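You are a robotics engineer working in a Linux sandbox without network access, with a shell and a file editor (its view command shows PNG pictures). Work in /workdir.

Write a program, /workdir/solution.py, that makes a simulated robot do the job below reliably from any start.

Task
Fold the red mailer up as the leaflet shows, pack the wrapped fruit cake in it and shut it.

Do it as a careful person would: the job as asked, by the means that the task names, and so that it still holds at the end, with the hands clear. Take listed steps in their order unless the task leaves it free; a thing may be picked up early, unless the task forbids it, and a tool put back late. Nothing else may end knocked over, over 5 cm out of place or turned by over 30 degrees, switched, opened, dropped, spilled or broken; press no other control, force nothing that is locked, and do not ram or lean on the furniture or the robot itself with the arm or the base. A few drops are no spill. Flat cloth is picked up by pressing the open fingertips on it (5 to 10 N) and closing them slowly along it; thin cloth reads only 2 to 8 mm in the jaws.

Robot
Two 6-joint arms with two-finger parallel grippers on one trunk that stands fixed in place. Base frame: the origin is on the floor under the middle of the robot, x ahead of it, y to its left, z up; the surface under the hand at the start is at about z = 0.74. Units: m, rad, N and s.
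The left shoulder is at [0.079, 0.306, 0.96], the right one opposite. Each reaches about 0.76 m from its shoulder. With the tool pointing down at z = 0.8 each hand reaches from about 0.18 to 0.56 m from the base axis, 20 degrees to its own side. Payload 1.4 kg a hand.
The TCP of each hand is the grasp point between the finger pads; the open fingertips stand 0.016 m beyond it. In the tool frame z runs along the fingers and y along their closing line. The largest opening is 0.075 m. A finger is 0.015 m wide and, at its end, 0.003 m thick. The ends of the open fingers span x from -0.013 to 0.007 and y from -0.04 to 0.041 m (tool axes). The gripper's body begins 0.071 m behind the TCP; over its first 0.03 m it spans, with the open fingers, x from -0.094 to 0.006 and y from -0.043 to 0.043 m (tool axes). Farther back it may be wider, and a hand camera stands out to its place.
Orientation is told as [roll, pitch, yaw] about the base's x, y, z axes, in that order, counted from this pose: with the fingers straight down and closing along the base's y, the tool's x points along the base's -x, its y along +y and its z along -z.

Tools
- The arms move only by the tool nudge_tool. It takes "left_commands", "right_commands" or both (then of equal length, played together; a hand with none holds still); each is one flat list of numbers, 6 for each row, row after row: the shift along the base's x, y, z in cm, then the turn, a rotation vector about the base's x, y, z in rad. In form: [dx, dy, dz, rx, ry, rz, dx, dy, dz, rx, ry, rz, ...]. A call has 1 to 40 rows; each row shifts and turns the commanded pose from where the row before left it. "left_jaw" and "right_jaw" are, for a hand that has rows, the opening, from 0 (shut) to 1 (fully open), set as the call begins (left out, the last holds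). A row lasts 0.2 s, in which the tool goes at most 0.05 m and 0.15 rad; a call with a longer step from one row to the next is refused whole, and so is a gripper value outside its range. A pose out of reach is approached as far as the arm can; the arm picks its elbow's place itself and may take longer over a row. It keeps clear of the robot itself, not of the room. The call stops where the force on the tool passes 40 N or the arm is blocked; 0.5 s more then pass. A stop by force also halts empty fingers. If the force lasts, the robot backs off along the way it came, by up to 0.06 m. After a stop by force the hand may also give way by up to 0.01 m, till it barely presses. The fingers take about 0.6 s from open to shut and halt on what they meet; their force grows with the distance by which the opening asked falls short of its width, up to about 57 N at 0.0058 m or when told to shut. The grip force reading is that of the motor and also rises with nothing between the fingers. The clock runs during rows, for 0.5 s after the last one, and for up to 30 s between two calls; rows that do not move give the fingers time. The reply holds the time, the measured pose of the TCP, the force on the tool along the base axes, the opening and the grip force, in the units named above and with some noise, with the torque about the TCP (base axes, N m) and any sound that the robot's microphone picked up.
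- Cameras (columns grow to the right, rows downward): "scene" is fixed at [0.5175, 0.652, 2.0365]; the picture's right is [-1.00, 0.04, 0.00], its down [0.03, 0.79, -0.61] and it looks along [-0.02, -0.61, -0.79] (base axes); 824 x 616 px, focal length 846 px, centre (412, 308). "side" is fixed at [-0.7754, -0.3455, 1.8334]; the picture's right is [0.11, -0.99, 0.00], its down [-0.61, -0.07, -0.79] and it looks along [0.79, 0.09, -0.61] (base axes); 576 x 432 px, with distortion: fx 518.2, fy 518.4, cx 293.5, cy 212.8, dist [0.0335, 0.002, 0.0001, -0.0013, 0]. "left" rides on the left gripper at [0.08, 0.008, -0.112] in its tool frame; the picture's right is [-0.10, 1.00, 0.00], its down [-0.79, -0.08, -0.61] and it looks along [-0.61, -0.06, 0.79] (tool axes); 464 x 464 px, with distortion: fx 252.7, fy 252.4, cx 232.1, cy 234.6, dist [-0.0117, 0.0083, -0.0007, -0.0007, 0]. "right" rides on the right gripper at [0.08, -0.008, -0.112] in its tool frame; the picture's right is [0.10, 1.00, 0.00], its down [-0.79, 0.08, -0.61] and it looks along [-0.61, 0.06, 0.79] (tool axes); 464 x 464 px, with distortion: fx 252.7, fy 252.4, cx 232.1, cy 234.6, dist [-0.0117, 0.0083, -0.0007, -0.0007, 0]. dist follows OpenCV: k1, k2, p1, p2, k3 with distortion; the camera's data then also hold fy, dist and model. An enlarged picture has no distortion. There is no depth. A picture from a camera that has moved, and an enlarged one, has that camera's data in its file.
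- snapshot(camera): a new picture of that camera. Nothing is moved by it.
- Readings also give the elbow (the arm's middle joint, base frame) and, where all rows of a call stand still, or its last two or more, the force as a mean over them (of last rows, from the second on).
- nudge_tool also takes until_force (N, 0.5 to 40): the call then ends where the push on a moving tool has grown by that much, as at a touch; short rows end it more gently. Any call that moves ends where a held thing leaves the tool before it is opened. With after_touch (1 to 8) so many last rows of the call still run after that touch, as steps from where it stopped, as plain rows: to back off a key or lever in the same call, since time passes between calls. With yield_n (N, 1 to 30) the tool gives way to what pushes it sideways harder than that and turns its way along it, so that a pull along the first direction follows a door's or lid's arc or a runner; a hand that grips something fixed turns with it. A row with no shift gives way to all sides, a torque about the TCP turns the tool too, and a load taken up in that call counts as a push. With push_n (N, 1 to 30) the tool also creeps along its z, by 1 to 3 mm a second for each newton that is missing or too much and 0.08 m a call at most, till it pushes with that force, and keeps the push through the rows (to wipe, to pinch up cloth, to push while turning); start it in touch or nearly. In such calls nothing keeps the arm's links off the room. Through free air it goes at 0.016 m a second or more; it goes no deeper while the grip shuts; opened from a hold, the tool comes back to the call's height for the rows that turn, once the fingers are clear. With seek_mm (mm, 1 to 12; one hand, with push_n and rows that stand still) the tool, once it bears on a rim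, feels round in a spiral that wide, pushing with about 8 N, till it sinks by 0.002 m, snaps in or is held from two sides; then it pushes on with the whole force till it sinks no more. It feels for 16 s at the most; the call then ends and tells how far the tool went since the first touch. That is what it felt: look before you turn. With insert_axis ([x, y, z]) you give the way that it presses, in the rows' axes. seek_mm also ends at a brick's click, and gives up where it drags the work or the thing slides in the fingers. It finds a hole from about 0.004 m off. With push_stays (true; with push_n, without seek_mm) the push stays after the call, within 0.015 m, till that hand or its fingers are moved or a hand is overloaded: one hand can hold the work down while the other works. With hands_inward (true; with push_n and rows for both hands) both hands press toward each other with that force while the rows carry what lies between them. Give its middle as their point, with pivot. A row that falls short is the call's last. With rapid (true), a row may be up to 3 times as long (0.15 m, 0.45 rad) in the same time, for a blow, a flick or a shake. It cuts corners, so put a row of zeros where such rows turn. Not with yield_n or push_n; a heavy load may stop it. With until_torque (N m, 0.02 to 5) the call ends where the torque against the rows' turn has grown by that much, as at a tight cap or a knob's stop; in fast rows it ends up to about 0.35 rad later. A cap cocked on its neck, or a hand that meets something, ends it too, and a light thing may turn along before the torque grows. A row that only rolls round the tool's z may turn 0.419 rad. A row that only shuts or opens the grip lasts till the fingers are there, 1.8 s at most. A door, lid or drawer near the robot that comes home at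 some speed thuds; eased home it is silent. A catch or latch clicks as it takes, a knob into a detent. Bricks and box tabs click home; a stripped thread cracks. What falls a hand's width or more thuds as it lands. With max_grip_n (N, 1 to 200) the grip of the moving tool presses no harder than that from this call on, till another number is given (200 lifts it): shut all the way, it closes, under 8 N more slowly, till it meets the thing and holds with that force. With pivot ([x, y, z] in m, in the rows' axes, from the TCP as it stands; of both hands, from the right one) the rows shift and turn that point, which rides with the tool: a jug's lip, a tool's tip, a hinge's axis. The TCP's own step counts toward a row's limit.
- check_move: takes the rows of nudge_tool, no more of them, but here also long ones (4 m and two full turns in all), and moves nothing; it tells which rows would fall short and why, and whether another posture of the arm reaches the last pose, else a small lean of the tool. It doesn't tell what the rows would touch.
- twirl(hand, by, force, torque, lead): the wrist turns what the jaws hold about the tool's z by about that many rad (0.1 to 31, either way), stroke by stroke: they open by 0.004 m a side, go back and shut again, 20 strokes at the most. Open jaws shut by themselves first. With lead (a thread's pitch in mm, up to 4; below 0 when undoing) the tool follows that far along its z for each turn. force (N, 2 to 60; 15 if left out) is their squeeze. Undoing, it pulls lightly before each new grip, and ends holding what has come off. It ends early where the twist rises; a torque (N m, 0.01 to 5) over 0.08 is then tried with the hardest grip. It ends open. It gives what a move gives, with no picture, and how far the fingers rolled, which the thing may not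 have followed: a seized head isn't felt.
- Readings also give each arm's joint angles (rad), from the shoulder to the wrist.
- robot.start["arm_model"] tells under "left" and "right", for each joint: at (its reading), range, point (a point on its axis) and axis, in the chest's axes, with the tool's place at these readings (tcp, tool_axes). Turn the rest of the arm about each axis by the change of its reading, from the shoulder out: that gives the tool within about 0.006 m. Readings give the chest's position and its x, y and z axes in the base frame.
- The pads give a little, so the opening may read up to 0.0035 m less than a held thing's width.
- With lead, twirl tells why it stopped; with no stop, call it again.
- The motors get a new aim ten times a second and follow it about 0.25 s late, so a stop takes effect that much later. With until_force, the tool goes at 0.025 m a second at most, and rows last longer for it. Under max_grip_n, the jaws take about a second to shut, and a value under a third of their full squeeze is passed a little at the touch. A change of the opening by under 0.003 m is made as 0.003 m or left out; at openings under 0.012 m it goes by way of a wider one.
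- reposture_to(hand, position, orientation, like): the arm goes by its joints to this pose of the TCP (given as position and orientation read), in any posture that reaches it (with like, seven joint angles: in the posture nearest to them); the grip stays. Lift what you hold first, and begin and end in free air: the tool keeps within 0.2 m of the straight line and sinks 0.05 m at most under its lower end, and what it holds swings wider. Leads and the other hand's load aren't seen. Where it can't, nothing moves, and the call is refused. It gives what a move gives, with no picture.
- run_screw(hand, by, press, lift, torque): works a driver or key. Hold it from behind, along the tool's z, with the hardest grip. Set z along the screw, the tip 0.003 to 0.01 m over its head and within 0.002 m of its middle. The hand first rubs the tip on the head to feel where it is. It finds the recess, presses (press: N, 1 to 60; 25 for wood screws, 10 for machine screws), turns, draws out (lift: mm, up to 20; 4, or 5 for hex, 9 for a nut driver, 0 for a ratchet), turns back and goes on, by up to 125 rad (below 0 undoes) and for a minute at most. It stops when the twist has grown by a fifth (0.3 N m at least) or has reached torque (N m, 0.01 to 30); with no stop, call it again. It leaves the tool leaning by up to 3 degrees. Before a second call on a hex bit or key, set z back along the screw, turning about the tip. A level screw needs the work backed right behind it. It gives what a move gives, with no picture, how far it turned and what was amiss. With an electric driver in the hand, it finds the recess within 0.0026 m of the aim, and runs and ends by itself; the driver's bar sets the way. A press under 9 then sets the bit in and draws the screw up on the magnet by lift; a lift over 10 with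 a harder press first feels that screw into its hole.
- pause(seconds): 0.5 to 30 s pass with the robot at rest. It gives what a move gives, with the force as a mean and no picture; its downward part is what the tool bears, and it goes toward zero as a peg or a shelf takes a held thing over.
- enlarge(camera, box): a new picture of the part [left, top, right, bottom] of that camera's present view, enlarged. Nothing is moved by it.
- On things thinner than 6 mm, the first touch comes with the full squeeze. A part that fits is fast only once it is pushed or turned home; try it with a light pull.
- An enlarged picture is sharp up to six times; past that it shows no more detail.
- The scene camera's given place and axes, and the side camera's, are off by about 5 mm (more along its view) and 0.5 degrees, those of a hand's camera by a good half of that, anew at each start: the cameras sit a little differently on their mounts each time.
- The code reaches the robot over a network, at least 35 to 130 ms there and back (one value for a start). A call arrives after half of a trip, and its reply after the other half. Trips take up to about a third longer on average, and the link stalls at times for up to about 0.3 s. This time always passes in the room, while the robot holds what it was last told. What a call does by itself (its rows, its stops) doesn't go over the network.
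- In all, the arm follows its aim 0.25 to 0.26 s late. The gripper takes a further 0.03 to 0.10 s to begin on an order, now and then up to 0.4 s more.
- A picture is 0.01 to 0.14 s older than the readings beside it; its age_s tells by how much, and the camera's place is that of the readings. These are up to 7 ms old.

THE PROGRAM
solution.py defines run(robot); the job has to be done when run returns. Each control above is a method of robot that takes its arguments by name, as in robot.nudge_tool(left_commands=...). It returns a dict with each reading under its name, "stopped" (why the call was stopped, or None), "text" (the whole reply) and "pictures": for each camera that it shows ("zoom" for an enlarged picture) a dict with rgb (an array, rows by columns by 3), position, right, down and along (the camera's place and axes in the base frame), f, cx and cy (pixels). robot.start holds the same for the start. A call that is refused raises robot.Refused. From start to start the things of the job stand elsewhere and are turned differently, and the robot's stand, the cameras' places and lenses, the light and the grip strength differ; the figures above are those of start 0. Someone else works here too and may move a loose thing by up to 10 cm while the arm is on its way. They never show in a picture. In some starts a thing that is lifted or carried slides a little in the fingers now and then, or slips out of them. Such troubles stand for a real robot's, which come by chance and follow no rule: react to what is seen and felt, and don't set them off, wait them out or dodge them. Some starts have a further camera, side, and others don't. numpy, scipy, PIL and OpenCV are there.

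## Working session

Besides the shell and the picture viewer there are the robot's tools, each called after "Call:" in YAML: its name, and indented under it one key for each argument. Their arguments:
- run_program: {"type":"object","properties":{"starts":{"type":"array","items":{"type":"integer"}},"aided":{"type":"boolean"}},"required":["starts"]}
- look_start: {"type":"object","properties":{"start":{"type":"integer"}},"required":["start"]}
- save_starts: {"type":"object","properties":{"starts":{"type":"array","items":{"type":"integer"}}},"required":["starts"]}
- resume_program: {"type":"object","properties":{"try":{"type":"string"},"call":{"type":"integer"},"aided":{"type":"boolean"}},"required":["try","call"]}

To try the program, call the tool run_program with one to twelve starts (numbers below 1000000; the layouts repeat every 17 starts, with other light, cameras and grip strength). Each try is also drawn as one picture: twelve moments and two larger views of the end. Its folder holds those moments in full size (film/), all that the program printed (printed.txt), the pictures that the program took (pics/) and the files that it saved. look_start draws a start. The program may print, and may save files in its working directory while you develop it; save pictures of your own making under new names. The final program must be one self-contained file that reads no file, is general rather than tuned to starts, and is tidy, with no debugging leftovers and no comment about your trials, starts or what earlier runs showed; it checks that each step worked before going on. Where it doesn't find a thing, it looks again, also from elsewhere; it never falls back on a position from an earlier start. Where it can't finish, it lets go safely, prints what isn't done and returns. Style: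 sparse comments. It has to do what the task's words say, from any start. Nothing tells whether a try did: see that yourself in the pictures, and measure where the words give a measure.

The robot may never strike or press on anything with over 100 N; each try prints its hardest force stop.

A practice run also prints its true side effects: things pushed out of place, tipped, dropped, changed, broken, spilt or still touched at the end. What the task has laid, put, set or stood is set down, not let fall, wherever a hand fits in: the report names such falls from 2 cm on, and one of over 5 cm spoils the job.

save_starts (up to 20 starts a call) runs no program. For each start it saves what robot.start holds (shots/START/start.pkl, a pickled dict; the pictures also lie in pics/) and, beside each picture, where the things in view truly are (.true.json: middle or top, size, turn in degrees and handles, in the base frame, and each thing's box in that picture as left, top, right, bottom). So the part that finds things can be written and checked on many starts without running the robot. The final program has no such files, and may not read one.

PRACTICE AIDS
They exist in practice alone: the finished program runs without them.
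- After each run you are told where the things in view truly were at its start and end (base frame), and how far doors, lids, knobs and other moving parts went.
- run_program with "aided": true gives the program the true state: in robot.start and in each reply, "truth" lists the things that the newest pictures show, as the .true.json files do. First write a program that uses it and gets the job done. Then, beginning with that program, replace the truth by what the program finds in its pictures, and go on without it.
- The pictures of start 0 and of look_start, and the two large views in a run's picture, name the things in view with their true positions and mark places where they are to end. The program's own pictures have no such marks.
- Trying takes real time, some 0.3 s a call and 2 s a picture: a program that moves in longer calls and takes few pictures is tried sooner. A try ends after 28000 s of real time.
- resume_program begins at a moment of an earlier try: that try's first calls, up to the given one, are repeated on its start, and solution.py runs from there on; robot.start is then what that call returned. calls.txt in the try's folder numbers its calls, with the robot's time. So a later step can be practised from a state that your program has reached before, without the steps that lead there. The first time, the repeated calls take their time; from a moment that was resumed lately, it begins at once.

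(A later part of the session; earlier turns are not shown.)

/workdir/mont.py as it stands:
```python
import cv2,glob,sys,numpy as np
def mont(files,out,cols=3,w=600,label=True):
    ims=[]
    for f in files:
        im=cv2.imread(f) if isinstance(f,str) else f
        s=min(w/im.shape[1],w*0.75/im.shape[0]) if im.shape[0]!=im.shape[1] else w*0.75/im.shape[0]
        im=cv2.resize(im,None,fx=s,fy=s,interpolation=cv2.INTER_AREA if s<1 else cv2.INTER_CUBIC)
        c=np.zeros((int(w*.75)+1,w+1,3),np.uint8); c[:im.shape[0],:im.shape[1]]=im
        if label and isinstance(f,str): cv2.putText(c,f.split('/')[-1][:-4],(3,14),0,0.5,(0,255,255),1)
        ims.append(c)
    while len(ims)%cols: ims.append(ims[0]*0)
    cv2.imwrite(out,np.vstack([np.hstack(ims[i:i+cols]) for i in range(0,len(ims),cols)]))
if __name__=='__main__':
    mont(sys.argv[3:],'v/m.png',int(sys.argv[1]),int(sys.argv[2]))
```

View /workdir/v/m.png

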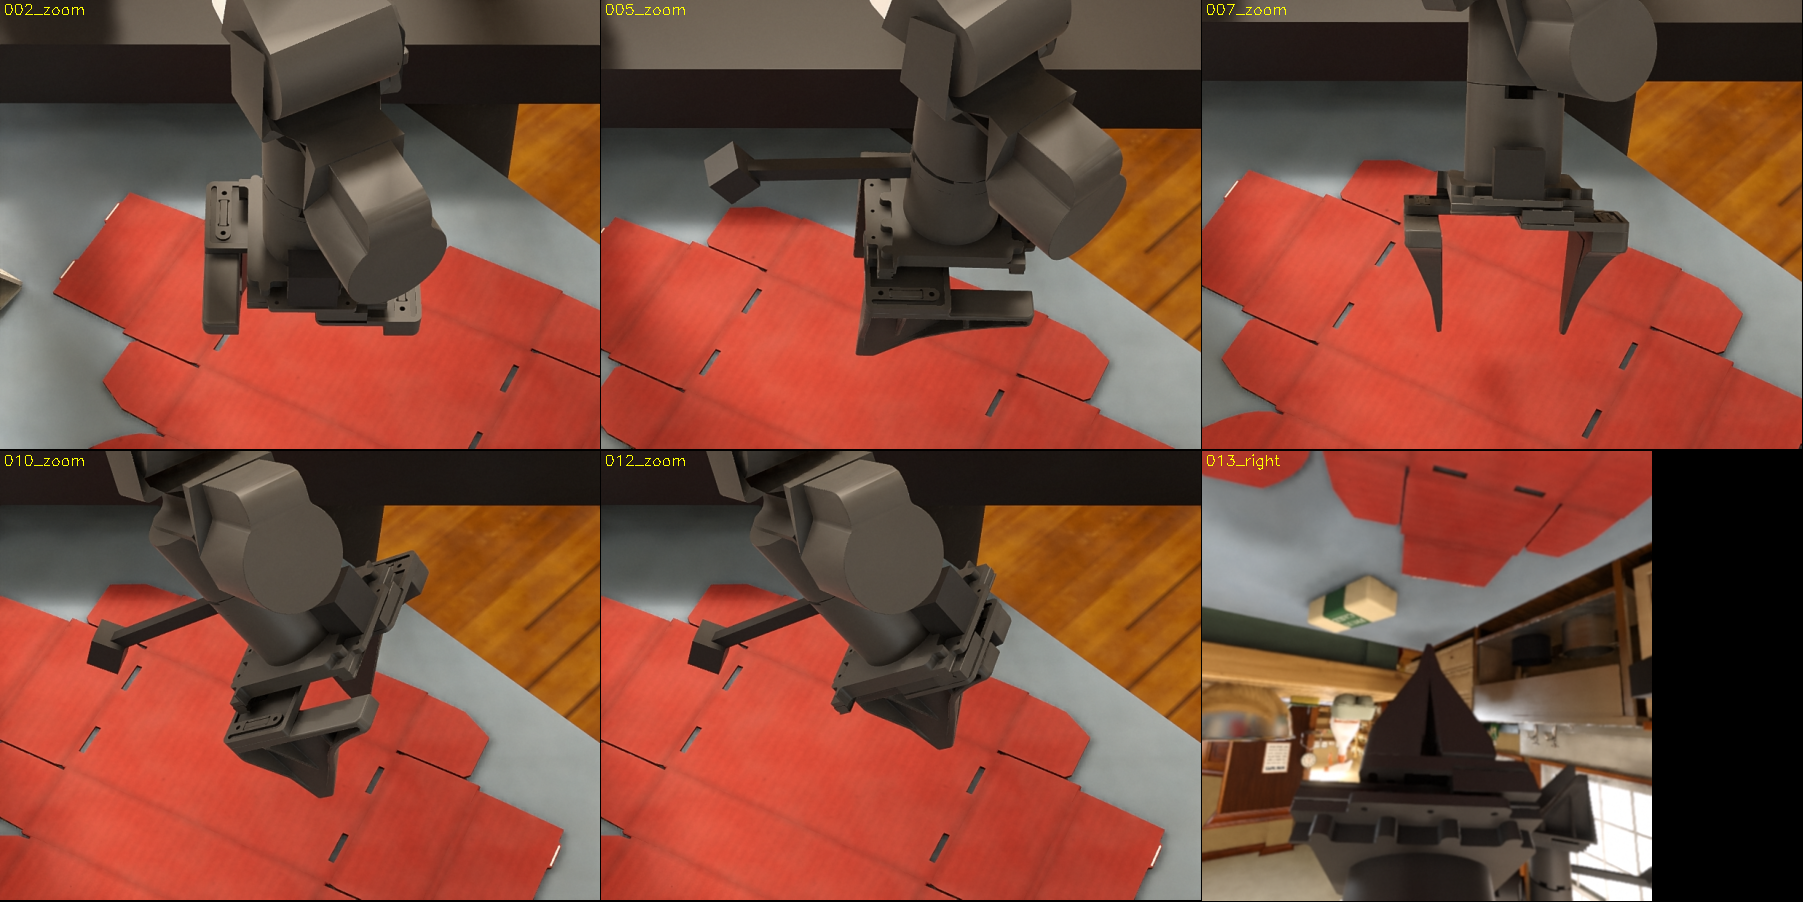

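```bash
cd /workdir; cat > lib0.py <<'E'
import numpy as np, pickle, time, cv2
from scipy.spatial.transform import Rotation as Ro
DOWN=np.diag([-1.,1,-1])
def E(*a): return Ro.from_euler('xyz',a,degrees=True).as_matrix()@DOWN
def rot(v): return Ro.from_rotvec(v).as_matrix()
def rvec(R): return Ro.from_matrix(R).as_rotvec()
def pose(r,h): return np.array(r[h+'_position']), Ro.from_euler('xyz',r[h+'_orientation']).as_matrix()@DOWN
def Rz(d): return rot([0,0,np.radians(d)])
def Ry(d): return rot([0,np.radians(d),0])
def Rx(d): return rot([np.radians(d),0,0])
IDX=[0,1,3,4,5,6]
class Arm:
    def __init__(s,start,h):
        m=start['arm_model'][h]; c=np.array(start['chest position'])
        s.at=np.array(m['at'])[IDX]; s.lim=np.array(m['range'])[IDX]
        s.pt=np.array(m['point'])[IDX]+c; s.ax=np.array(m['axis'])[IDX]; s.ax/=np.linalg.norm(s.ax,axis=1)[:,None]
        s.tcp=np.array(m['tcp'])+c; s.R=Ro.from_matrix(np.array(m['tool_axes']).T).as_matrix()
    def chain(s,q):
        R=np.eye(3); t=np.zeros(3); P=[];A=[]
        for i in range(6):
            p=R@s.pt[i]+t; a=R@s.ax[i]; P.append(p);A.append(a)
            Q=cv2.Rodrigues(a*(q[i]-s.at[i]))[0]; R=Q@R; t=Q@(t-p)+p
        return R@s.tcp+t,R@s.R,np.array(P),np.array(A)
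    def fk(s,q): return s.chain(q)[:2]
    def jac(s,q):
        p,R,P,A=s.chain(q); return np.vstack([np.cross(A,p-P).T,A.T])
    def ik(s,p,R,q0=None,it=40):
        q=np.array(s.at if q0 is None else q0,float)
        for _ in range(it):
            p1,R1,P,A=s.chain(q); e=np.r_[p-p1,0.2*cv2.Rodrigues(R@R1.T)[0].ravel()]
            if np.linalg.norm(e)<2e-4: break
            J=np.vstack([np.cross(A,p1-P).T,0.2*A.T])
            d=np.linalg.solve(J.T@J+1e-4*np.eye(6),J.T@e); d*=min(1,0.5/np.abs(d).max())
            q=np.clip(q+d,s.lim[:,0],s.lim[:,1])
        return q,np.linalg.norm(e)
def joints(r,h): return np.array(r[h+'_joint angles'])[IDX]
def project(c,P):
    d=np.asarray(P)-c['position']; z=d@c['along']; x=d@c['right']/z; y=d@c['down']/z
    if 'dist' in c:
        k1,k2,p1,p2,k3=c['dist']; r2=x*x+y*y; g=1+r2*(k1+r2*(k2+r2*k3))
        x,y=x*g+2*p1*x*y+p2*(r2+2*x*x),y*g+p1*(r2+2*y*y)+2*p2*x*y
    return np.stack([x*c['f']+c['cx'],y*c.get('fy',c['f'])+c['cy']],-1)
class Mover:
    def __init__(s,robot):
        s.robot=robot; s.r=robot.start; s.cmd={h:pose(s.r,h) for h in ('left','right')}
    def go(s,step=0.03,turn=0.12,hold=0,kw=None,**tg):
        n=1; kw=dict(kw or {})
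        for h,(p,R) in tg.items():
            n=max(n,int(np.ceil(np.linalg.norm(np.array(p)-s.cmd[h][0])/step)),int(np.ceil(np.linalg.norm(rvec(R@s.cmd[h][1].T))/turn)))
        for h,(p,R) in tg.items():
            row=list((np.array(p)-s.cmd[h][0])/n*100)+list(rvec(R@s.cmd[h][1].T)/n)
            kw[h+'_commands']=[float(x) for x in row]*n+[0]*6*hold
            s.cmd[h]=(np.array(p,float),R)
        s.r=s.robot.nudge_tool(**kw)
        if s.r['stopped']: print('STOP',s.r['stopped'])
        return s.r
    def zoom(s,p,w=150,cam='scene'):
        u,v=project(s.robot.start['pictures'][cam],p)
        return s.robot.enlarge(camera=cam,box=[int(u-w*2/3),int(v-w/2),int(u+w*2/3),int(v+w/2)])
E
cat > e1.py <<'E'
def run(robot):
    M=Mover(robot); log=[]; cal=[]
    M.go(left=([0.3,0.3,1.0],E(0,0,0)),right=([0.5,-0.1,1.0],E(0,-51,0)))
    r=M.zoom([0.47,-0.1,1.02],190); log.append((M.r,r))
    M.go(right=([0.5,-0.1,1.0],E(0,-51,0)@Rz(90)))
    r=M.zoom([0.47,-0.12,1.02],190); log.append((M.r,r))
    M.go(right=([0.5,-0.1,1.0],E(0,-51,0)@Rz(-90)),kw=dict(right_jaw=0))
    r=M.zoom([0.47,-0.08,1.02],190); log.append((M.r,r))
    r=M.zoom([0.5,-0.1,1.0],100); log.append((M.r,r))
    M.go(right=([0.5,-0.1,1.0],E(0,-51,0)))
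    r=M.zoom([0.5,-0.1,1.0],100); log.append((M.r,r))
    for h,s in (('right',-1),('left',1)):
        for p,R in [([0.36,-0.08,0.9],E(0,0,0)),([0.36,-0.08,0.9],E(0,0,-45)),([0.36,-0.08,0.9],E(0,0,-80)),([0.36,-0.08,0.82],E(0,-20,-40)),([0.36,-0.08,0.82],E(0,20,-40)),([0.36,-0.08,0.82],E(25,0,-40)),([0.36,-0.08,0.82],E(-25,0,-40)),([0.3,-0.15,0.82],E(0,0,-40)),([0.42,-0.12,0.82],E(0,-10,-20)),([0.36,-0.08,0.9],E(0,0,0))]:
            p=np.array(p)
            if s>0: p=p*[1,-1,1]+[0,-0.04,0]
            else: R=np.diag([1,-1,1])@R@np.diag([1,-1,1])
            M.go(**{h:(p,R)},kw={h+'_jaw':1})
            cal.append((h,M.cmd[h],M.r,robot.snapshot(camera=h)))
        M.go(**{h:([0.3,0.3*s,1.0],E(0,0,0))})
    pickle.dump((log,cal),open('log.pkl','wb'))
E
cat lib0.py e1.py > solution.py; python3 -c "
from lib0 import *
s=pickle.load(open('shots/2/start.pkl','rb'))
L=pickle.load(open('runs/004_start2/log.pkl','rb'))
print(L[0].keys())
A=Arm(s,'right')
for q,p,o in [([0.48, 0.658, 1.26, 1.22, 1.566, 0.478],[0.3997, -0.0997, 0.9016],[0.005, 0.0, 0.002]),([0.548, 0.464, 1.709, 0.302, 1.115, -0.51],[0.4486, 0.0004, 0.9006],[0.0, -0.789, 1.218])]:
    a,R=A.fk(q); print(a-p, np.degrees(rvec(R@E(*np.degrees(o)).T)))
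print(A.pt,A.ax,A.lim,A.at)
"
```

```text
dict_keys(['stopped', 'text', '3.08 times; it has an f, cx and cy of its own', 'pictures'])
[ 9.99998352e-05  3.18228080e-04 -4.32505354e-05] [ 0.05156598 -0.05576067  0.00222943]
[-0.00033589 -0.00029323 -0.00065595] [-0.08787594  0.03223137  0.01691766]
[[ 0.06   -0.3     0.919 ]
 [ 0.0773 -0.2899  0.9599]
 [ 0.1341 -0.2568  1.2156]
 [ 0.3517 -0.1301  1.2312]
 [ 0.386  -0.1102  1.1573]
 [ 0.3519 -0.1299  1.1219]] [[ 0.00000000e+00  0.00000000e+00  1.00000000e+00]
 [-5.03112264e-01  8.64221066e-01  0.00000000e+00]
 [-5.03112264e-01  8.64221066e-01  0.00000000e+00]
 [-5.03112264e-01  8.64221066e-01  0.00000000e+00]
 [-8.64217176e-01 -5.03109999e-01 -3.00005963e-03]
 [ 9.99983750e-05  5.69990738e-03 -9.99983750e-01]] [[-2.58309  3.01942]
 [-1.53589  2.05949]
 [ 0.03491  3.05433]
 [-1.53589  1.53589]
 [ 0.03491  3.10669]
 [-2.05949  2.05949]] [0.52726 0.25185 1.49732 1.38946 1.56591 0.525  ]
```

Call:
run_program:
  starts: [2]

```text
start 2: the program ran to its end; ended at 60 s after 51 calls; force stops 0; side effects: none; picture: runs/005_start2/film.png
truly, at the start (base frame, m): red mailer middle [0.37, -0.065, 0.741], turned -117.0 degrees; wrapped fruit cake middle [0.632, 0.167, 0.759], turned 20.0 degrees; red mailer inside top [0.374, -0.066, 0.743], turned -117.0 degrees; red mailer left front ear middle [0.35, 0.095, 0.741], turned to -0.0 degrees (shut 90.0, open 0.0); red mailer right outer wall middle [0.306, -0.189, 0.741], turned to 0.0 degrees (shut 90.0, open 0.0); red mailer right front ear middle [0.228, -0.14, 0.741], turned to -0.0 degrees (shut 90.0, open 0.0); red mailer right wall top middle [0.29, -0.22, 0.741], turned to 0.0 degrees (shut 90.0, open 0.0); red mailer front wall middle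 [0.288, -0.022, 0.741], turned to 0.0 degrees (shut 90.0, open 0.0); red mailer right inner wall middle [0.275, -0.25, 0.741], turned to 0.0 degrees (shut 90.0, open 0.0); red mailer right back ear middle [0.391, -0.224, 0.741], turned to 0.0 degrees (shut 90.0, open 0.0); red mailer left outer wall middle [0.435, 0.06, 0.741], turned to 0.0 degrees (shut 90.0, open 0.0); red mailer left wall top middle [0.451, 0.091, 0.741], turned to 0.0 degrees (shut 90.0, open 0.0); red mailer back wall middle [0.453, -0.107, 0.741], turned to -0.0 degrees (shut 90.0, open 0.0); red mailer left inner wall middle [0.466, 0.121, 0.741], turned to 0.0 degrees (shut 90.0, open 0.0); red mailer right lid wing middle [0.48, -0.256, 0.741], turned to 0.0 degrees (shut 90.0, open 0.0); red mailer lid middle [0.534, -0.149, 0.741], turned to -0.0 degrees (shut 90.0, open 0.0)
truly, at the end (base frame, m): red mailer middle [0.37, -0.065, 0.741], turned -117.0 degrees; wrapped fruit cake middle [0.632, 0.167, 0.759], turned 20.0 degrees; red mailer inside top [0.374, -0.066, 0.743], turned -117.0 degrees; red mailer right inner wall middle [0.275, -0.25, 0.741], turned to 0.0 degrees (shut 90.0, open 0.0); red mailer right wall top middle [0.29, -0.22, 0.741], turned to 0.0 degrees (shut 90.0, open 0.0); red mailer right outer wall middle [0.306, -0.189, 0.741], turned to 0.0 degrees (shut 90.0, open 0.0); red mailer right back ear middle [0.391, -0.224, 0.741], turned to 0.0 degrees (shut 90.0, open 0.0); leaflet middle [0.263, -0.553, 0.873], turned -125.0 degrees; red mailer right front ear middle [0.228, -0.14, 0.741], turned to -0.0 degrees (shut 90.0, open 0.0); red mailer right lid wing middle [0.48, -0.256, 0.741], turned to 0.0 degrees (shut 90.0, open 0.0); red mailer left front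 ear middle [0.35, 0.095, 0.741], turned to -0.0 degrees (shut 90.0, open 0.0); red mailer left inner wall middle [0.466, 0.121, 0.741], turned to 0.0 degrees (shut 90.0, open 0.0); red mailer back wall middle [0.453, -0.107, 0.741], turned to -0.0 degrees (shut 90.0, open 0.0); red mailer left wall top middle [0.451, 0.091, 0.741], turned to 0.0 degrees (shut 90.0, open 0.0); red mailer left outer wall middle [0.435, 0.06, 0.741], turned to 0.0 degrees (shut 90.0, open 0.0); red mailer lid middle [0.534, -0.149, 0.741], turned to -0.0 degrees (shut 90.0, open 0.0)
truly, parts that move: red mailer left front ear turns from 90 (shut) to 0 (open) degrees: -0 at the start, -0 to -0 on the way, -0 at the end; red mailer right outer wall turns from 90 (shut) to 0 (open) degrees: 0 at the start, 0 to 0 on the way, 0 at the end; red mailer right front ear turns from 90 (shut) to 0 (open) degrees: -0 at the start, -0 to -0 on the way, -0 at the end; red mailer right wall top turns from 90 (shut) to 0 (open) degrees: 0 at the start, 0 to 0 on the way, 0 at the end; red mailer front wall turns from 90 (shut) to 0 (open) degrees: 0 at the start, 0 to 0 on the way, 0 at the end; red mailer right inner wall turns from 90 (shut) to 0 (open) degrees: 0 at the start, 0 to 0 on the way, 0 at the end; red mailer right back ear turns from 90 (shut) to 0 (open) degrees: 0 at the start, 0 to 0 on the way, 0 at the end; red mailer left outer wall turns from 90 (shut) to 0 (open) degrees: 0 at the start, 0 to 0 on the way, 0 at the end
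```

```bash
cd /workdir; cat > fing.py <<'E'
from lib0 import *
from mont import mont
log,cal=pickle.load(open('runs/005_start2/log.pkl','rb'))
ims=[]
for i,ax in ((0,1),(1,0),(2,0),(4,1)):
    r,z=log[i]; c=z['pictures']['zoom']; p,R=pose(r,'right'); k=4
    a=np.arange(-110,110,1/k); b=np.arange(-135,30,1/k); A,B=np.meshgrid(a,b)
    L=np.zeros(A.shape+(3,)); L[...,ax]=A; L[...,2]=B
    uv=project(c,p+L@R.T/1000).astype('f4')
    im=cv2.remap(c['rgb'][...,::-1],uv[...,0],uv[...,1],cv2.INTER_LINEAR)
    im=(255*(im/255.)**0.6).astype('u1')
    for x in range(-100,101,20):
        cv2.line(im,((x+110)*k,0),((x+110)*k,999),(0,255,0) if x==0 else (0,160,160),1); cv2.putText(im,str(x),((x+110)*k,12),0,.45,(0,0,0))
    for y in range(-120,21,20):
        cv2.line(im,(0,(y+135)*k),(999,(y+135)*k),(0,255,0) if y==0 else (0,160,160),1); cv2.putText(im,str(y),(0,(y+135)*k),0,.45,(0,0,0))
    ims.append(im); print(R.T@(c['position']-p))
mont(ims,'v/m.png',2,880)
mont([x[3]['pictures'][x[0]]['rgb'][...,::-1].copy() for x in cal[:10]],'v/m2.png',5,380)
E
python3 fing.py
```

```text
[-0.82560086  0.02356224 -0.03582757]
[ 0.01608159  0.82804553 -0.03854297]
[-0.02151022 -0.82685032 -0.04069941]
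[-0.82769431  0.01916095 -0.0366759 ]
```

View /workdir/v/m.png

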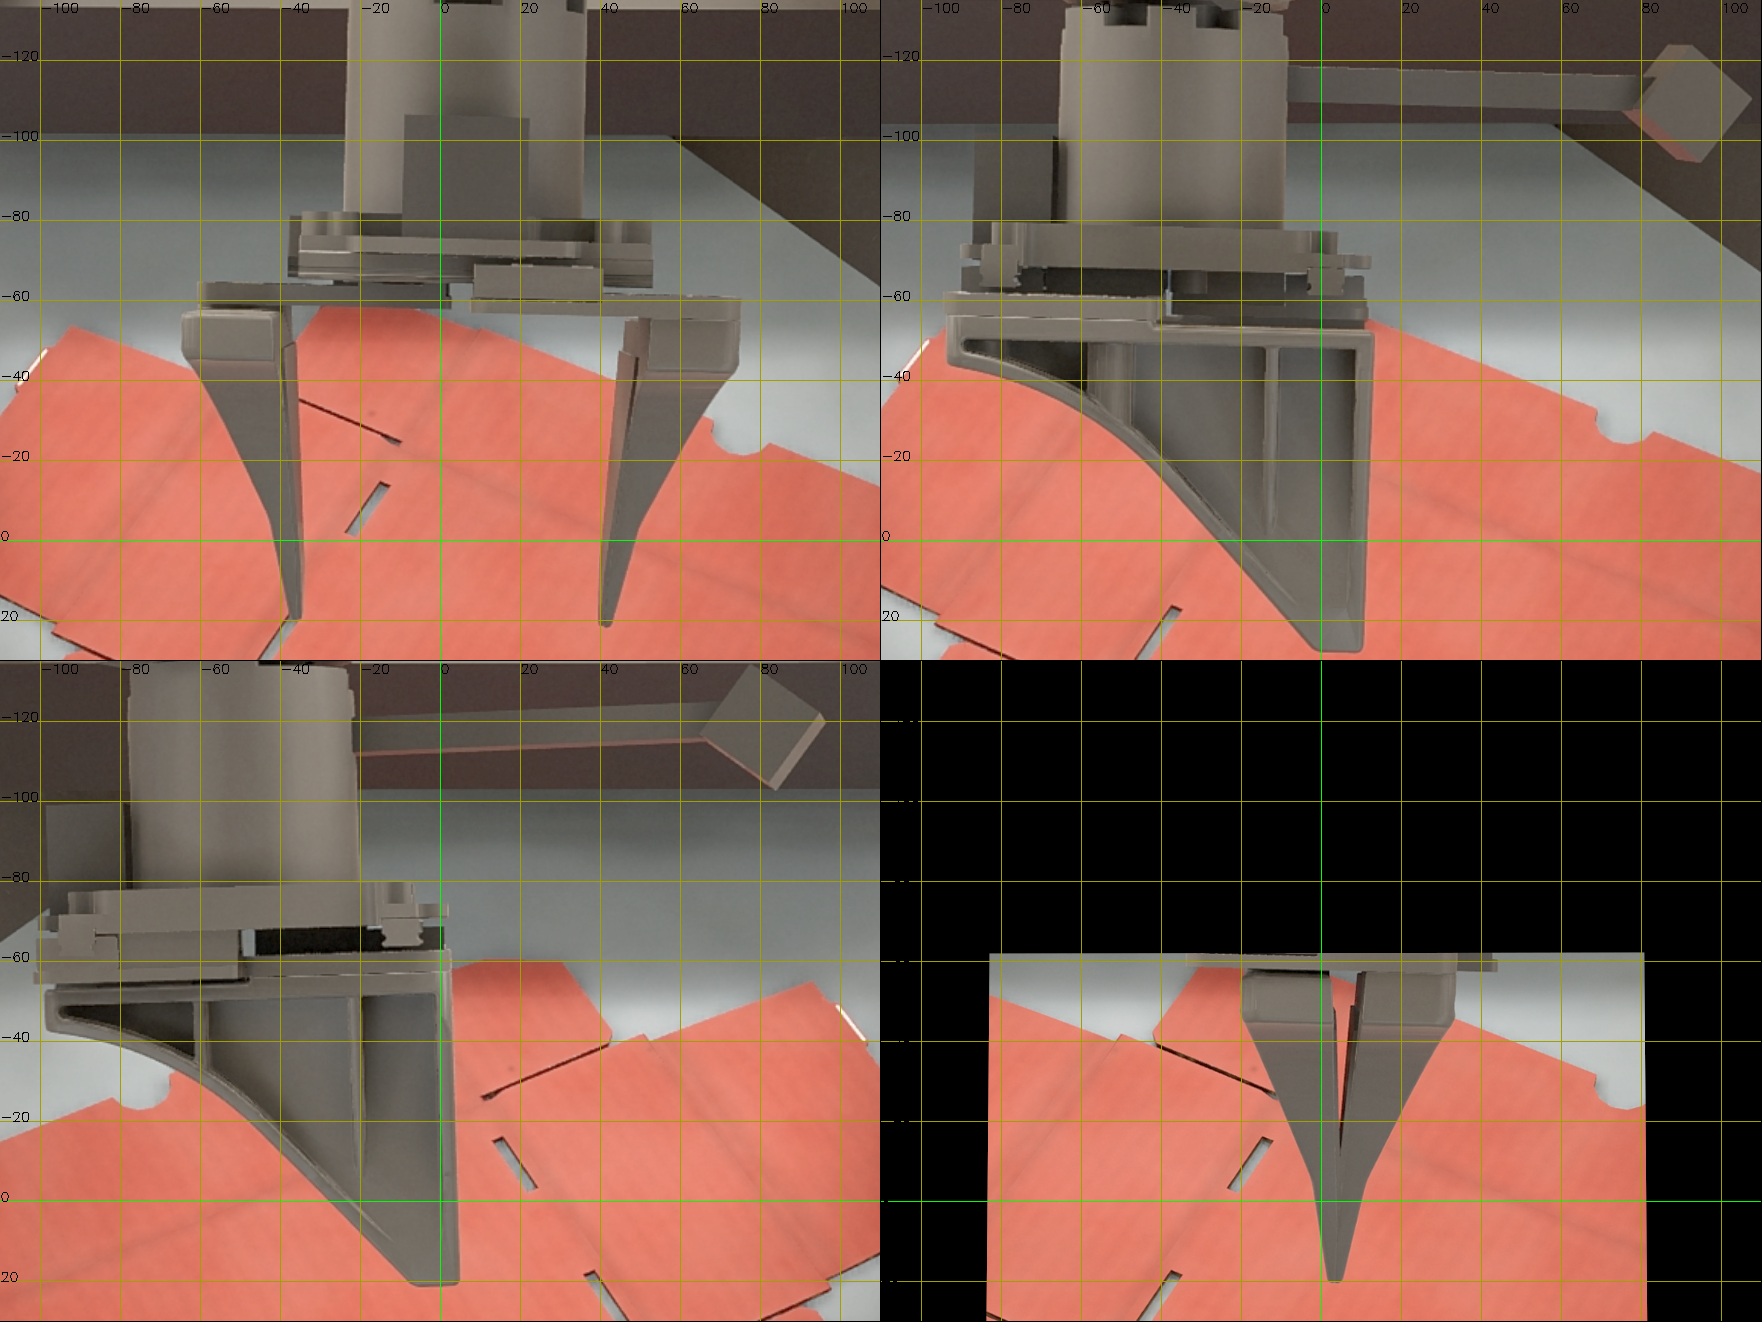

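View /workdir/v/m2.png

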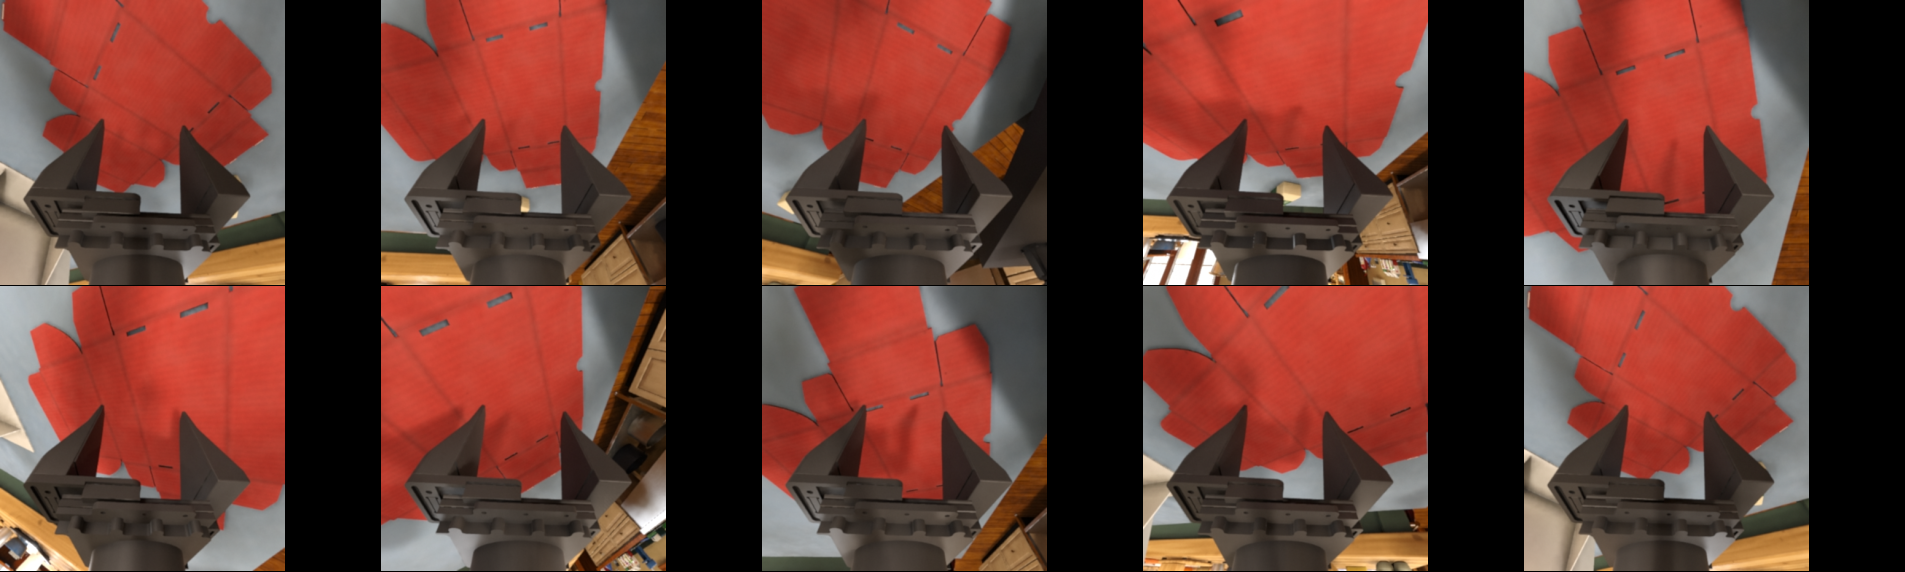

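```bash
cd /workdir
cat > vis0.py <<'E'
from lib0 import *
def half_outline():
    return [(-124,0.0),]
H=[(-113.5,0),(-115,5.5),(-119,9.3),(-124,10.6),(-124,105),(-122,105),(-120.3,136),(-106.5,161),(-68,161),(-64.3,157),(-62.7,157),(-62.7,171.3),(-58.7,171.3),(-55.8,237.5),(-44,237.5),(-42,240.5),(-22,240.5),(-20,237.5),
   (20,237.5),(22,240.5),(42,240.5),(44,237.5),(55.8,237.5),(58.7,171.3),(62.7,171.3),(62.7,157),(64.3,157),(68,161),(106.5,161),(120.3,136),(122,105),(124.5,105),(124.5,96.6),(127,96.6),(128,104),(133,115),(143,126),(158,138),(177,149.7),(218,149.7),(236.5,96.6),(243.5,96.6),(243.5,91.6),(277,91.6),(286,90),(293,85),(297.5,78),(299,70),(299,0)]
OUT=np.array(H+[(x,-y) for x,y in H[-2:0:-1]])/1000
SLOTS=[np.array([(a,b),(a,d),(c,d),(c,b)])/1000 for a,c in ((-45,-19.5),(19.5,45)) for b,d in ((98.6,103.3),(-103.3,-98.6))]
def samples(step=0.005):
    P=[];N=[]
    for a,b in zip(OUT,np.roll(OUT,-1,0)):
        L=np.linalg.norm(b-a)
        if L<0.007: continue
        t=(b-a)/L; n=max(1,int(L/step))
        for k in range(n):
            p=a+t*L*(k+.5)/n
            if abs(abs(p[0])-0.0627)<0.001 and abs(p[1])<0.163: continue
            P.append(p);N.append([-t[1],t[0]])
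    return np.array(P),np.array(N)
def redness(rgb):
    f=rgb.astype('f4'); return (f[...,0]-f[...,1])/(f.sum(2)+30)
def moved(c,x,piv=None):
    c=dict(c); Q=rot(x[3:6]); piv=c['position'] if piv is None else piv
    c['position']=Q@(c['position']-piv)+piv+x[:3]
    for k in ('right','down','along'): c[k]=Q@c[k]
    return c
def samp(im,uv):
    return cv2.remap(im,(uv[...,0]).astype('f4'),(uv[...,1]).astype('f4'),cv2.INTER_LINEAR,borderMode=cv2.BORDER_CONSTANT,borderValue=np.nan)
def fit_cam(c,cen,psi,mask=None,x=None,off=0.0):
    P,N=samples(); R=Rz(psi)
    W=np.c_[P,np.full(len(P),0.743)]@R.T+np.r_[cen,0]; W2=W+0.001*np.c_[N,0*N[:,0]]@R.T
    f=c['rgb'].astype('f4'); red=cv2.GaussianBlur(f[...,0]-f[...,1],(0,0),0.7); rn=redness(c['rgb'])
    if mask is not None: red[mask]=np.nan
    x=np.zeros(6) if x is None else x
    for rng in (25,18,12,8,5,4,4,4):
        cc=moved(c,x); uv=project(cc,W)-off; Tg=project(cc,W+0.001*np.c_[-N[:,1],N[:,0],0*N[:,0]]@R.T)-off-uv
        n=np.c_[Tg[:,1],-Tg[:,0]]; n/=np.linalg.norm(n,axis=1)[:,None]; n*=np.sign(((project(cc,W2)-off-uv)*n).sum(1))[:,None]
        s=np.arange(-rng-2,rng+2.1,0.5); pr=samp(red,uv[:,None]+s[None,:,None]*n[:,None])
        g=pr[:,:-4]-pr[:,4:]; g=np.nan_to_num(g,nan=-1); k=np.clip(g.argmax(1),1,g.shape[1]-2); i=np.arange(len(k))
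        a,b,d=g[i,k-1],g[i,k],g[i,k+1]; sub=np.clip(0.5*(a-d)/np.minimum(a-2*b+d,-1e-6),-1,1)
        e=s[k+2]+0.5*sub; ok=(b>20)&(a>0)&(d>0)&((W-cc['position'])@cc['along']>0.03)
        tgt=uv+e[:,None]*n
        for it in range(4):
            F=lambda x:((project(moved(c,x),W)-off-tgt)*n).sum(1)[ok]
            r=F(x); J=np.array([(F(x+1e-5*np.eye(6)[j])-r)/1e-5 for j in range(6)]).T
            w=1/(1+(r/max(0.6,rng/5))**2); Lm=np.diag([1/0.02**2]*3+[1/0.08**2]*3)
            x=x-np.linalg.solve(J.T@(J*w[:,None])+Lm,J.T@(w*r)+Lm@x)
    return x,ok.sum(),np.median(np.abs(r)),np.mean(np.abs(r)<1)
def grip_mask(rgb):
    f=cv2.GaussianBlur(rgb.astype('f4'),(0,0),1); m=((np.abs(f[...,0]-f[...,2])<25)&(f.max(2)<105)&(f[...,0]>=f[...,2]-2)).astype('u1'); m[:170]=0
    return cv2.dilate(m,np.ones((7,7)))>0
def draw(c,cen,psi):
    im=c['rgb'][...,::-1].copy()
    for poly in [OUT]+SLOTS:
        Q=np.vstack([a+(b-a)*np.linspace(0,1,10)[:,None] for a,b in zip(poly,np.roll(poly,-1,0))])
        W=np.c_[Q,np.full(len(Q),0.743)]@Rz(psi).T+np.r_[cen,0]
        cv2.polylines(im,[np.int32(project(c,W)*16)],True,(0,255,0),1,cv2.LINE_AA,4)
    return im
if __name__=='__main__':
    from mont import mont
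    log,cal=pickle.load(open('runs/005_start2/log.pkl','rb'))
    ims=[];res=[]
    for h,cmd,r,sn in cal:
        c=sn['pictures'][h]; x,n,med,fr=fit_cam(c,[0.37,-0.065],-27,grip_mask(c['rgb']))
        p,R=pose(r,h); dp=rot(x[3:])@(p-c['position'])+c['position']+x[:3]-p
        print(h[0],'track',np.round((p-cmd[0])*1000),'dTCP',np.round(dp*1000,1),'drot',np.round(np.degrees(x[3:]),1),'tool',np.round(R.T@np.degrees(x[3:]),1),n,round(med,2),round(fr,2),np.round(joints(r,h),2))
        ims.append(draw(moved(c,x),[0.37,-0.065],-27)); res.append((h,joints(r,h),p,R,dp,x[3:]))
    pickle.dump(res,open('cal2.pkl','wb'))
    mont(ims[:4]+ims[10:14],'v/m.png',4,480)
E
python3 vis0.py
```

```text
r track [ 0.  1. -0.] dTCP [ 4.2 -7.4  1.6] drot [-2.3  0.8  0.9] tool [ 2.3  0.8 -0.9] 140 0.19 0.96 [0.57 0.56 1.43 1.16 1.57 0.57]
r track [ 0.  1. -1.] dTCP [ 6.  -6.8  2.3] drot [-2.2  1.2  0.8] tool [ 0.7  2.4 -0.8] 136 0.09 1.0 [ 0.65  0.59  1.38  1.17  1.57 -0.13]
r track [-0. -0. -1.] dTCP [ 1.6 -8.   0.5] drot [-2.1  0.7  0.5] tool [-0.3  2.2 -0.5] 112 0.1 0.99 [ 0.71  0.55  1.44  1.15  1.57 -0.68]
r track [-0.  0. -0.] dTCP [ 2.2 -8.3 -0.8] drot [-2.2  1.3  0.8] tool [ 0.6  2.4 -1.1] 111 0.1 0.99 [ 0.63  0.4   2.01  0.39  1.54 -0.06]
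r track [-1.  1.  0.] dTCP [ 8.7 -5.6  4.4] drot [-1.8  1.2  1. ] tool [ 0.9  2.1 -0.7] 94 0.08 1.0 [ 0.65  1.06  0.98  1.45  1.58 -0.05]
r track [-1.  1.  0.] dTCP [ 6.  -5.9  3.5] drot [-2.3  0.8  1.2] tool [ 1.2  1.4 -2. ] 135 0.17 0.99 [0.81 0.73 1.54 0.92 2.   0.12]
r track [1. 1. 0.] dTCP [ 2.7 -5.9  0.3] drot [-1.8  0.6  0.7] tool [1.  1.7 0.1] 67 0.1 1.0 [ 0.48  0.77  1.48  1.    1.15 -0.23]
r track [ 1. -0. -1.] dTCP [ 5.3 -6.5  2.9] drot [-2.1  1.3  0.8] tool [ 0.8  2.3 -0.8] 88 0.08 1.0 [ 0.58  0.39  2.03  0.72  1.57 -0.12]
r track [-1.  1.  0.] dTCP [ 1.7 -4.4  1.3] drot [-1.9  1.6  1.2] tool [ 1.   2.1 -1.4] 122 0.26 1.0 [0.46 0.63 1.63 0.71 1.59 0.11]
r track [-0. -0.  0.] dTCP [ 4.2 -7.1  1.1] drot [-2.2  0.9  0.9] tool [ 2.2  0.9 -0.9] 161 0.19 0.96 [0.57 0.56 1.43 1.16 1.57 0.57]
l track [ 0. -2. -1.] dTCP [-7.  -2.4  4.9] drot [-0.6 -0.9  4.3] tool [ 0.6 -0.9 -4.3] 177 0.16 0.98 [0.65 0.66 1.27 1.22 1.56 0.65]
l track [ 1. -0.  0.] dTCP [-5.9  2.2  3.2] drot [-0.7 -0.8  4.3] tool [-0.1 -1.  -4.3] 185 0.22 0.96 [ 0.72  0.7   1.2   1.24  1.57 -0.06]
l track [ 0.  1. -1.] dTCP [-3.4  3.5  4. ] drot [-0.8 -0.6  4.4] tool [-0.4 -0.9 -4.4] 189 0.14 0.96 [ 0.78  0.66  1.27  1.22  1.57 -0.62]
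l track [0. 1. 0.] dTCP [-8.5  3.6  3.9] drot [-1.6  0.2  3.6] tool [ 0.  -0.9 -3.8] 178 0.18 0.96 [0.71 0.48 1.89 0.43 1.57 0.01]
l track [0. 1. 0.] dTCP [-3.7 -0.5  2.9] drot [-0.  -1.8  4.3] tool [ 0.2 -1.4 -4.4] 129 0.24 0.98 [0.71 1.17 0.76 1.53 1.57 0.01]
l track [-1.  0. -1.] dTCP [-8.2  0.8  1.3] drot [-1.9 -1.8  4. ] tool [ 0.2 -0.7 -4.7] 140 0.26 0.99 [0.87 0.82 1.38 0.99 2.   0.18]
l track [0. 0. 1.] dTCP [-3.5  5.3  4. ] drot [0.3 0.2 4. ] tool [-0.2 -1.4 -3.8] 133 0.19 1.0 [ 0.55  0.8   1.4   0.97  1.13 -0.15]
l track [-0.  1. -0.] dTCP [-7.   2.   5.3] drot [-0.8 -1.2  4.4] tool [-0.3 -1.5 -4.4] 53 0.17 0.98 [ 0.67  0.43  1.96  0.72  1.57 -0.03]
l track [-0.  1. -0.] dTCP [-8.8  0.9  5.2] drot [-1.4 -0.5  3.8] tool [ 0.3 -1.  -4. ] 127 0.15 0.93 [0.54 0.67 1.55 0.71 1.61 0.19]
l track [-2.  1. -2.] dTCP [-6.9 -1.5  4.6] drot [-0.6 -0.8  4.3] tool [ 0.5 -0.8 -4.4] 154 0.14 0.98 [0.66 0.63 1.32 1.18 1.6  0.65]/workdir/vis0.py:56: RuntimeWarning: invalid value encountered in cast
  cv2.polylines(im,[np.int32(project(c,W)*16)],True,(0,255,0),1,cv2.LINE_AA,4)
```

View /workdir/v/m.png

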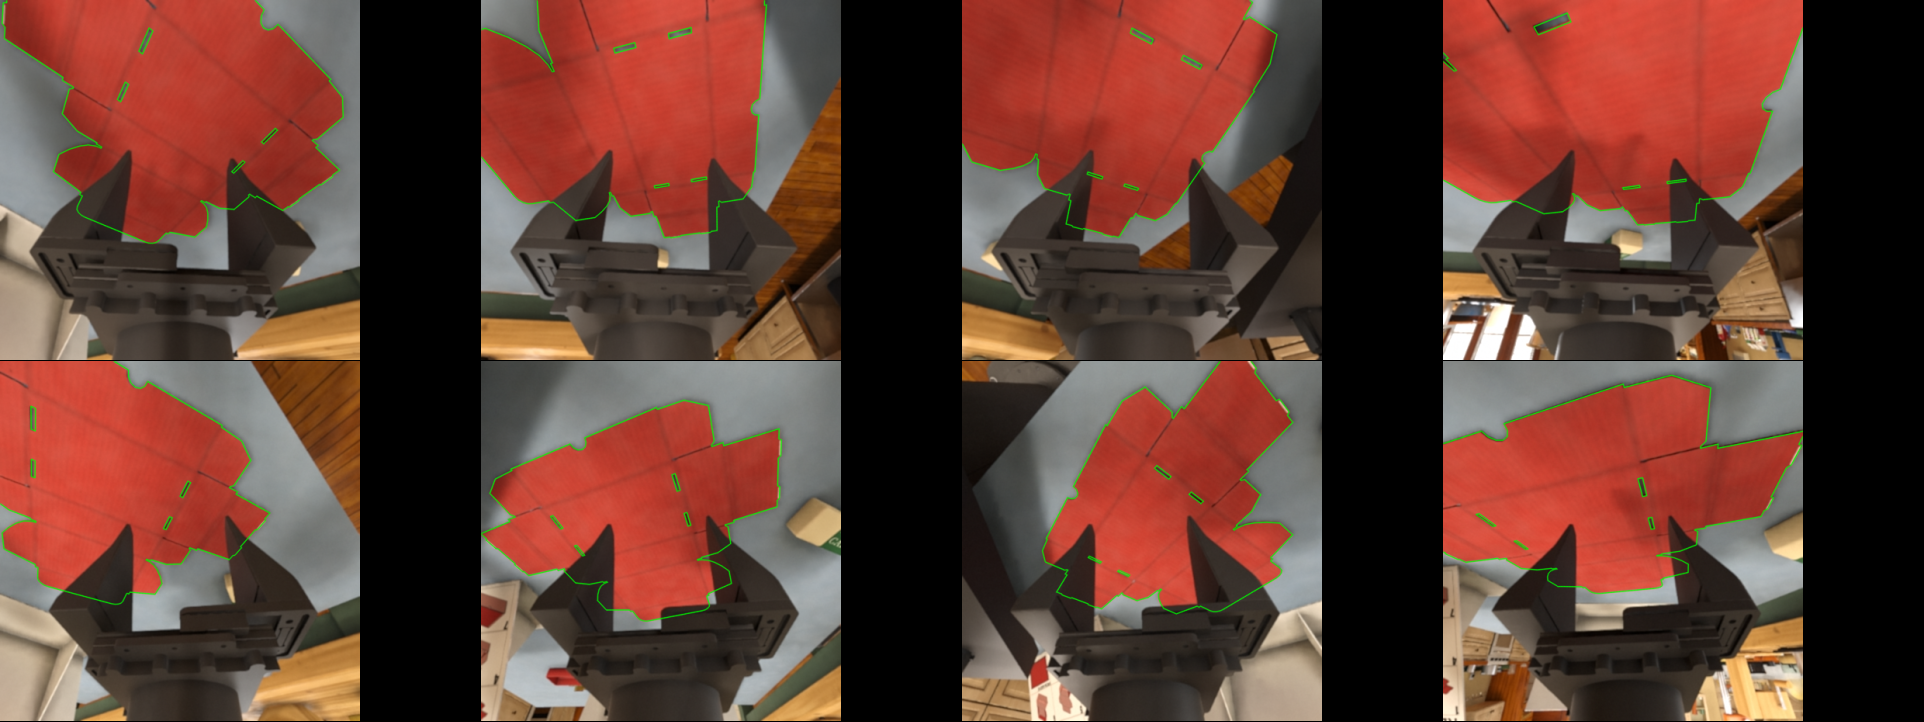

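```bash
cd /workdir; cat > calfit.py <<'E'
from lib0 import *
np.set_printoptions(precision=1,suppress=True,linewidth=200)
res=pickle.load(open('cal2.pkl','rb')); s=pickle.load(open('shots/2/start.pkl','rb'))
for h in ('right','left'):
    A=Arm(s,h); rows=[];b=[]; prev=None
    for hh,q,p,R,dp,dr in res:
        if hh!=h: continue
        J=A.jac(q); M=np.zeros((6,6)); M[:3,:3]=R; M[3:,3:]=R
        W=np.diag([1,1,1,.2,.2,.2])
        print(' dq',np.degrees(np.linalg.solve(J,np.r_[dp,dr])), 'dir',None if prev is None else np.sign(np.round(q-prev,2))); prev=q
        rows.append(W@np.c_[J,M]); b.append(W@np.r_[dp,dr])
    Am=np.vstack(rows); b=np.concatenate(b); L=np.diag([.001/.05]*6+[.001/.003]*3+[.001/.006]*3)
    x=np.linalg.lstsq(np.vstack([Am,L]),np.r_[b,np.zeros(12)],rcond=None)[0]
    print(h,np.degrees(x[:6]),x[6:9]*1000,np.degrees(x[9:])); print((b-Am@x).reshape(-1,6)*[1000,1000,1000,286,286,286])
E
python3 calfit.py
```

```text
 dq [-0.5  1.8 -3.   3.1  1.5 -1.4] dir None
 dq [-0.8  2.4 -4.   3.9  1.  -1.6] dir [ 1.  1. -1.  1.  0. -1.]
 dq [-0.5  0.9 -1.1  2.1  1.1 -1. ] dir [ 1. -1.  1. -1.  0. -1.]
 dq [-0.8  1.1 -1.9  3.2  0.4 -1.9] dir [-1. -1.  1. -1. -1.  1.]
 dq [-0.8  3.4 -6.6  5.2  1.2 -1.4] dir [ 1.  1. -1.  1.  1.  1.]
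 dq [-0.6  1.2 -2.3  2.4  1.1 -2. ] dir [ 1. -1.  1. -1.  1.  1.]
 dq [-0.3  1.3 -2.3  2.8  1.4 -0.9] dir [-1.  1. -1.  1. -1. -1.]
 dq [-0.8  1.7 -2.8  3.3  1.  -1.6] dir [ 1. -1.  1. -1.  1.  1.]
 dq [-0.2  1.7 -3.2  3.7  0.8 -1.5] dir [-1.  1. -1. -1.  1.  1.]
 dq [-0.5  1.9 -3.   3.1  1.4 -1.4] dir [ 1. -1. -1.  1. -1.  1.]
right [-0.6  1.2 -1.5  2.2  1.4 -1.4] [-2.7  1.1 -2.6] [-0.3  0.  -0. ]
[[-0.2  0.8  0.2 -0.3 -0.1 -0. ]
 [ 2.1 -0.4  0.1 -0.1  0.3 -0.1]
 [-1.3 -2.5 -2.1  0.2 -0.2 -0.4]
 [-1.7 -1.6 -1.5  0.2  0.6  0.4]
 [ 4.8  0.9  2.4 -0.1 -0.1 -0.2]
 [ 1.8 -0.7  0.4  0.3 -0.2  0.4]
 [-1.1  1.1 -0.  -0.2 -0.2 -0.2]
 [ 1.5 -1.1 -0.1 -0.   0.2 -0.1]
 [-1.   3.6  0.5  0.2  0.4  0.5]
 [-0.1  1.2 -0.3 -0.3 -0.1  0. ]]
 dq [ 0.5 -2.8  3.4 -1.6  0.1  4.8] dir None
 dq [-0.1 -2.7  3.6 -1.9  0.   4.2] dir [ 1.  1. -1.  1.  1. -1.]
 dq [-0.4 -1.9  2.  -1.1 -0.2  4. ] dir [ 1. -1.  1. -1.  0. -1.]
 dq [-0.  -2.7  3.4 -1.6 -0.   3.8] dir [-1. -1.  1. -1.  0.  1.]
 dq [-0.1 -3.6  5.8 -3.6 -0.2  4.3] dir [ 0.  1. -1.  1.  0.  0.]
 dq [ 0.3 -2.4  3.5 -1.8 -0.1  4.8] dir [ 1. -1.  1. -1.  1.  1.]
 dq [-0.7 -2.7  4.  -2.5  0.1  3.6] dir [-1. -1.  1. -1. -1. -1.]
 dq [ 0.  -3.1  3.  -1.4  0.3  4.4] dir [ 1. -1.  1. -1.  1.  1.]
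 dq [ 0.  -3.1  4.  -1.9 -0.1  4. ] dir [-1.  1. -1.  0.  1.  1.]
 dq [ 0.4 -2.7  3.2 -1.4  0.1  4.8] dir [ 1. -1. -1.  1. -1.  1.]
left [ 0.  -0.8  1.8 -1.8 -0.3  4.2] [ 5.4  1.9 -6.4] [-0.3 -0.2 -0.1]
[[-1.1 -0.1  0.7 -0.1 -0.1  0. ]
 [-0.6  0.4 -0.8  0.2  0.1  0.1]
 [-0.5 -0.6  0.1  0.2  0.1  0.2]
 [ 0.1 -0.5  0.9  0.2  0.  -0.4]
 [-0.6  0.3 -2.4 -0.3 -0.1  0.2]
 [-0.1  0.3 -1.6  0.1  0.1  0.2]
 [ 1.1  1.1 -0.6 -0.1 -0.4  0.1]
 [ 0.4 -1.   1.6  0.  -0.5  0.1]
 [-0.7  0.4  1.5 -0.   0.1 -0.3]
 [-0.5  0.8  0.7  0.  -0.   0.1]]
```

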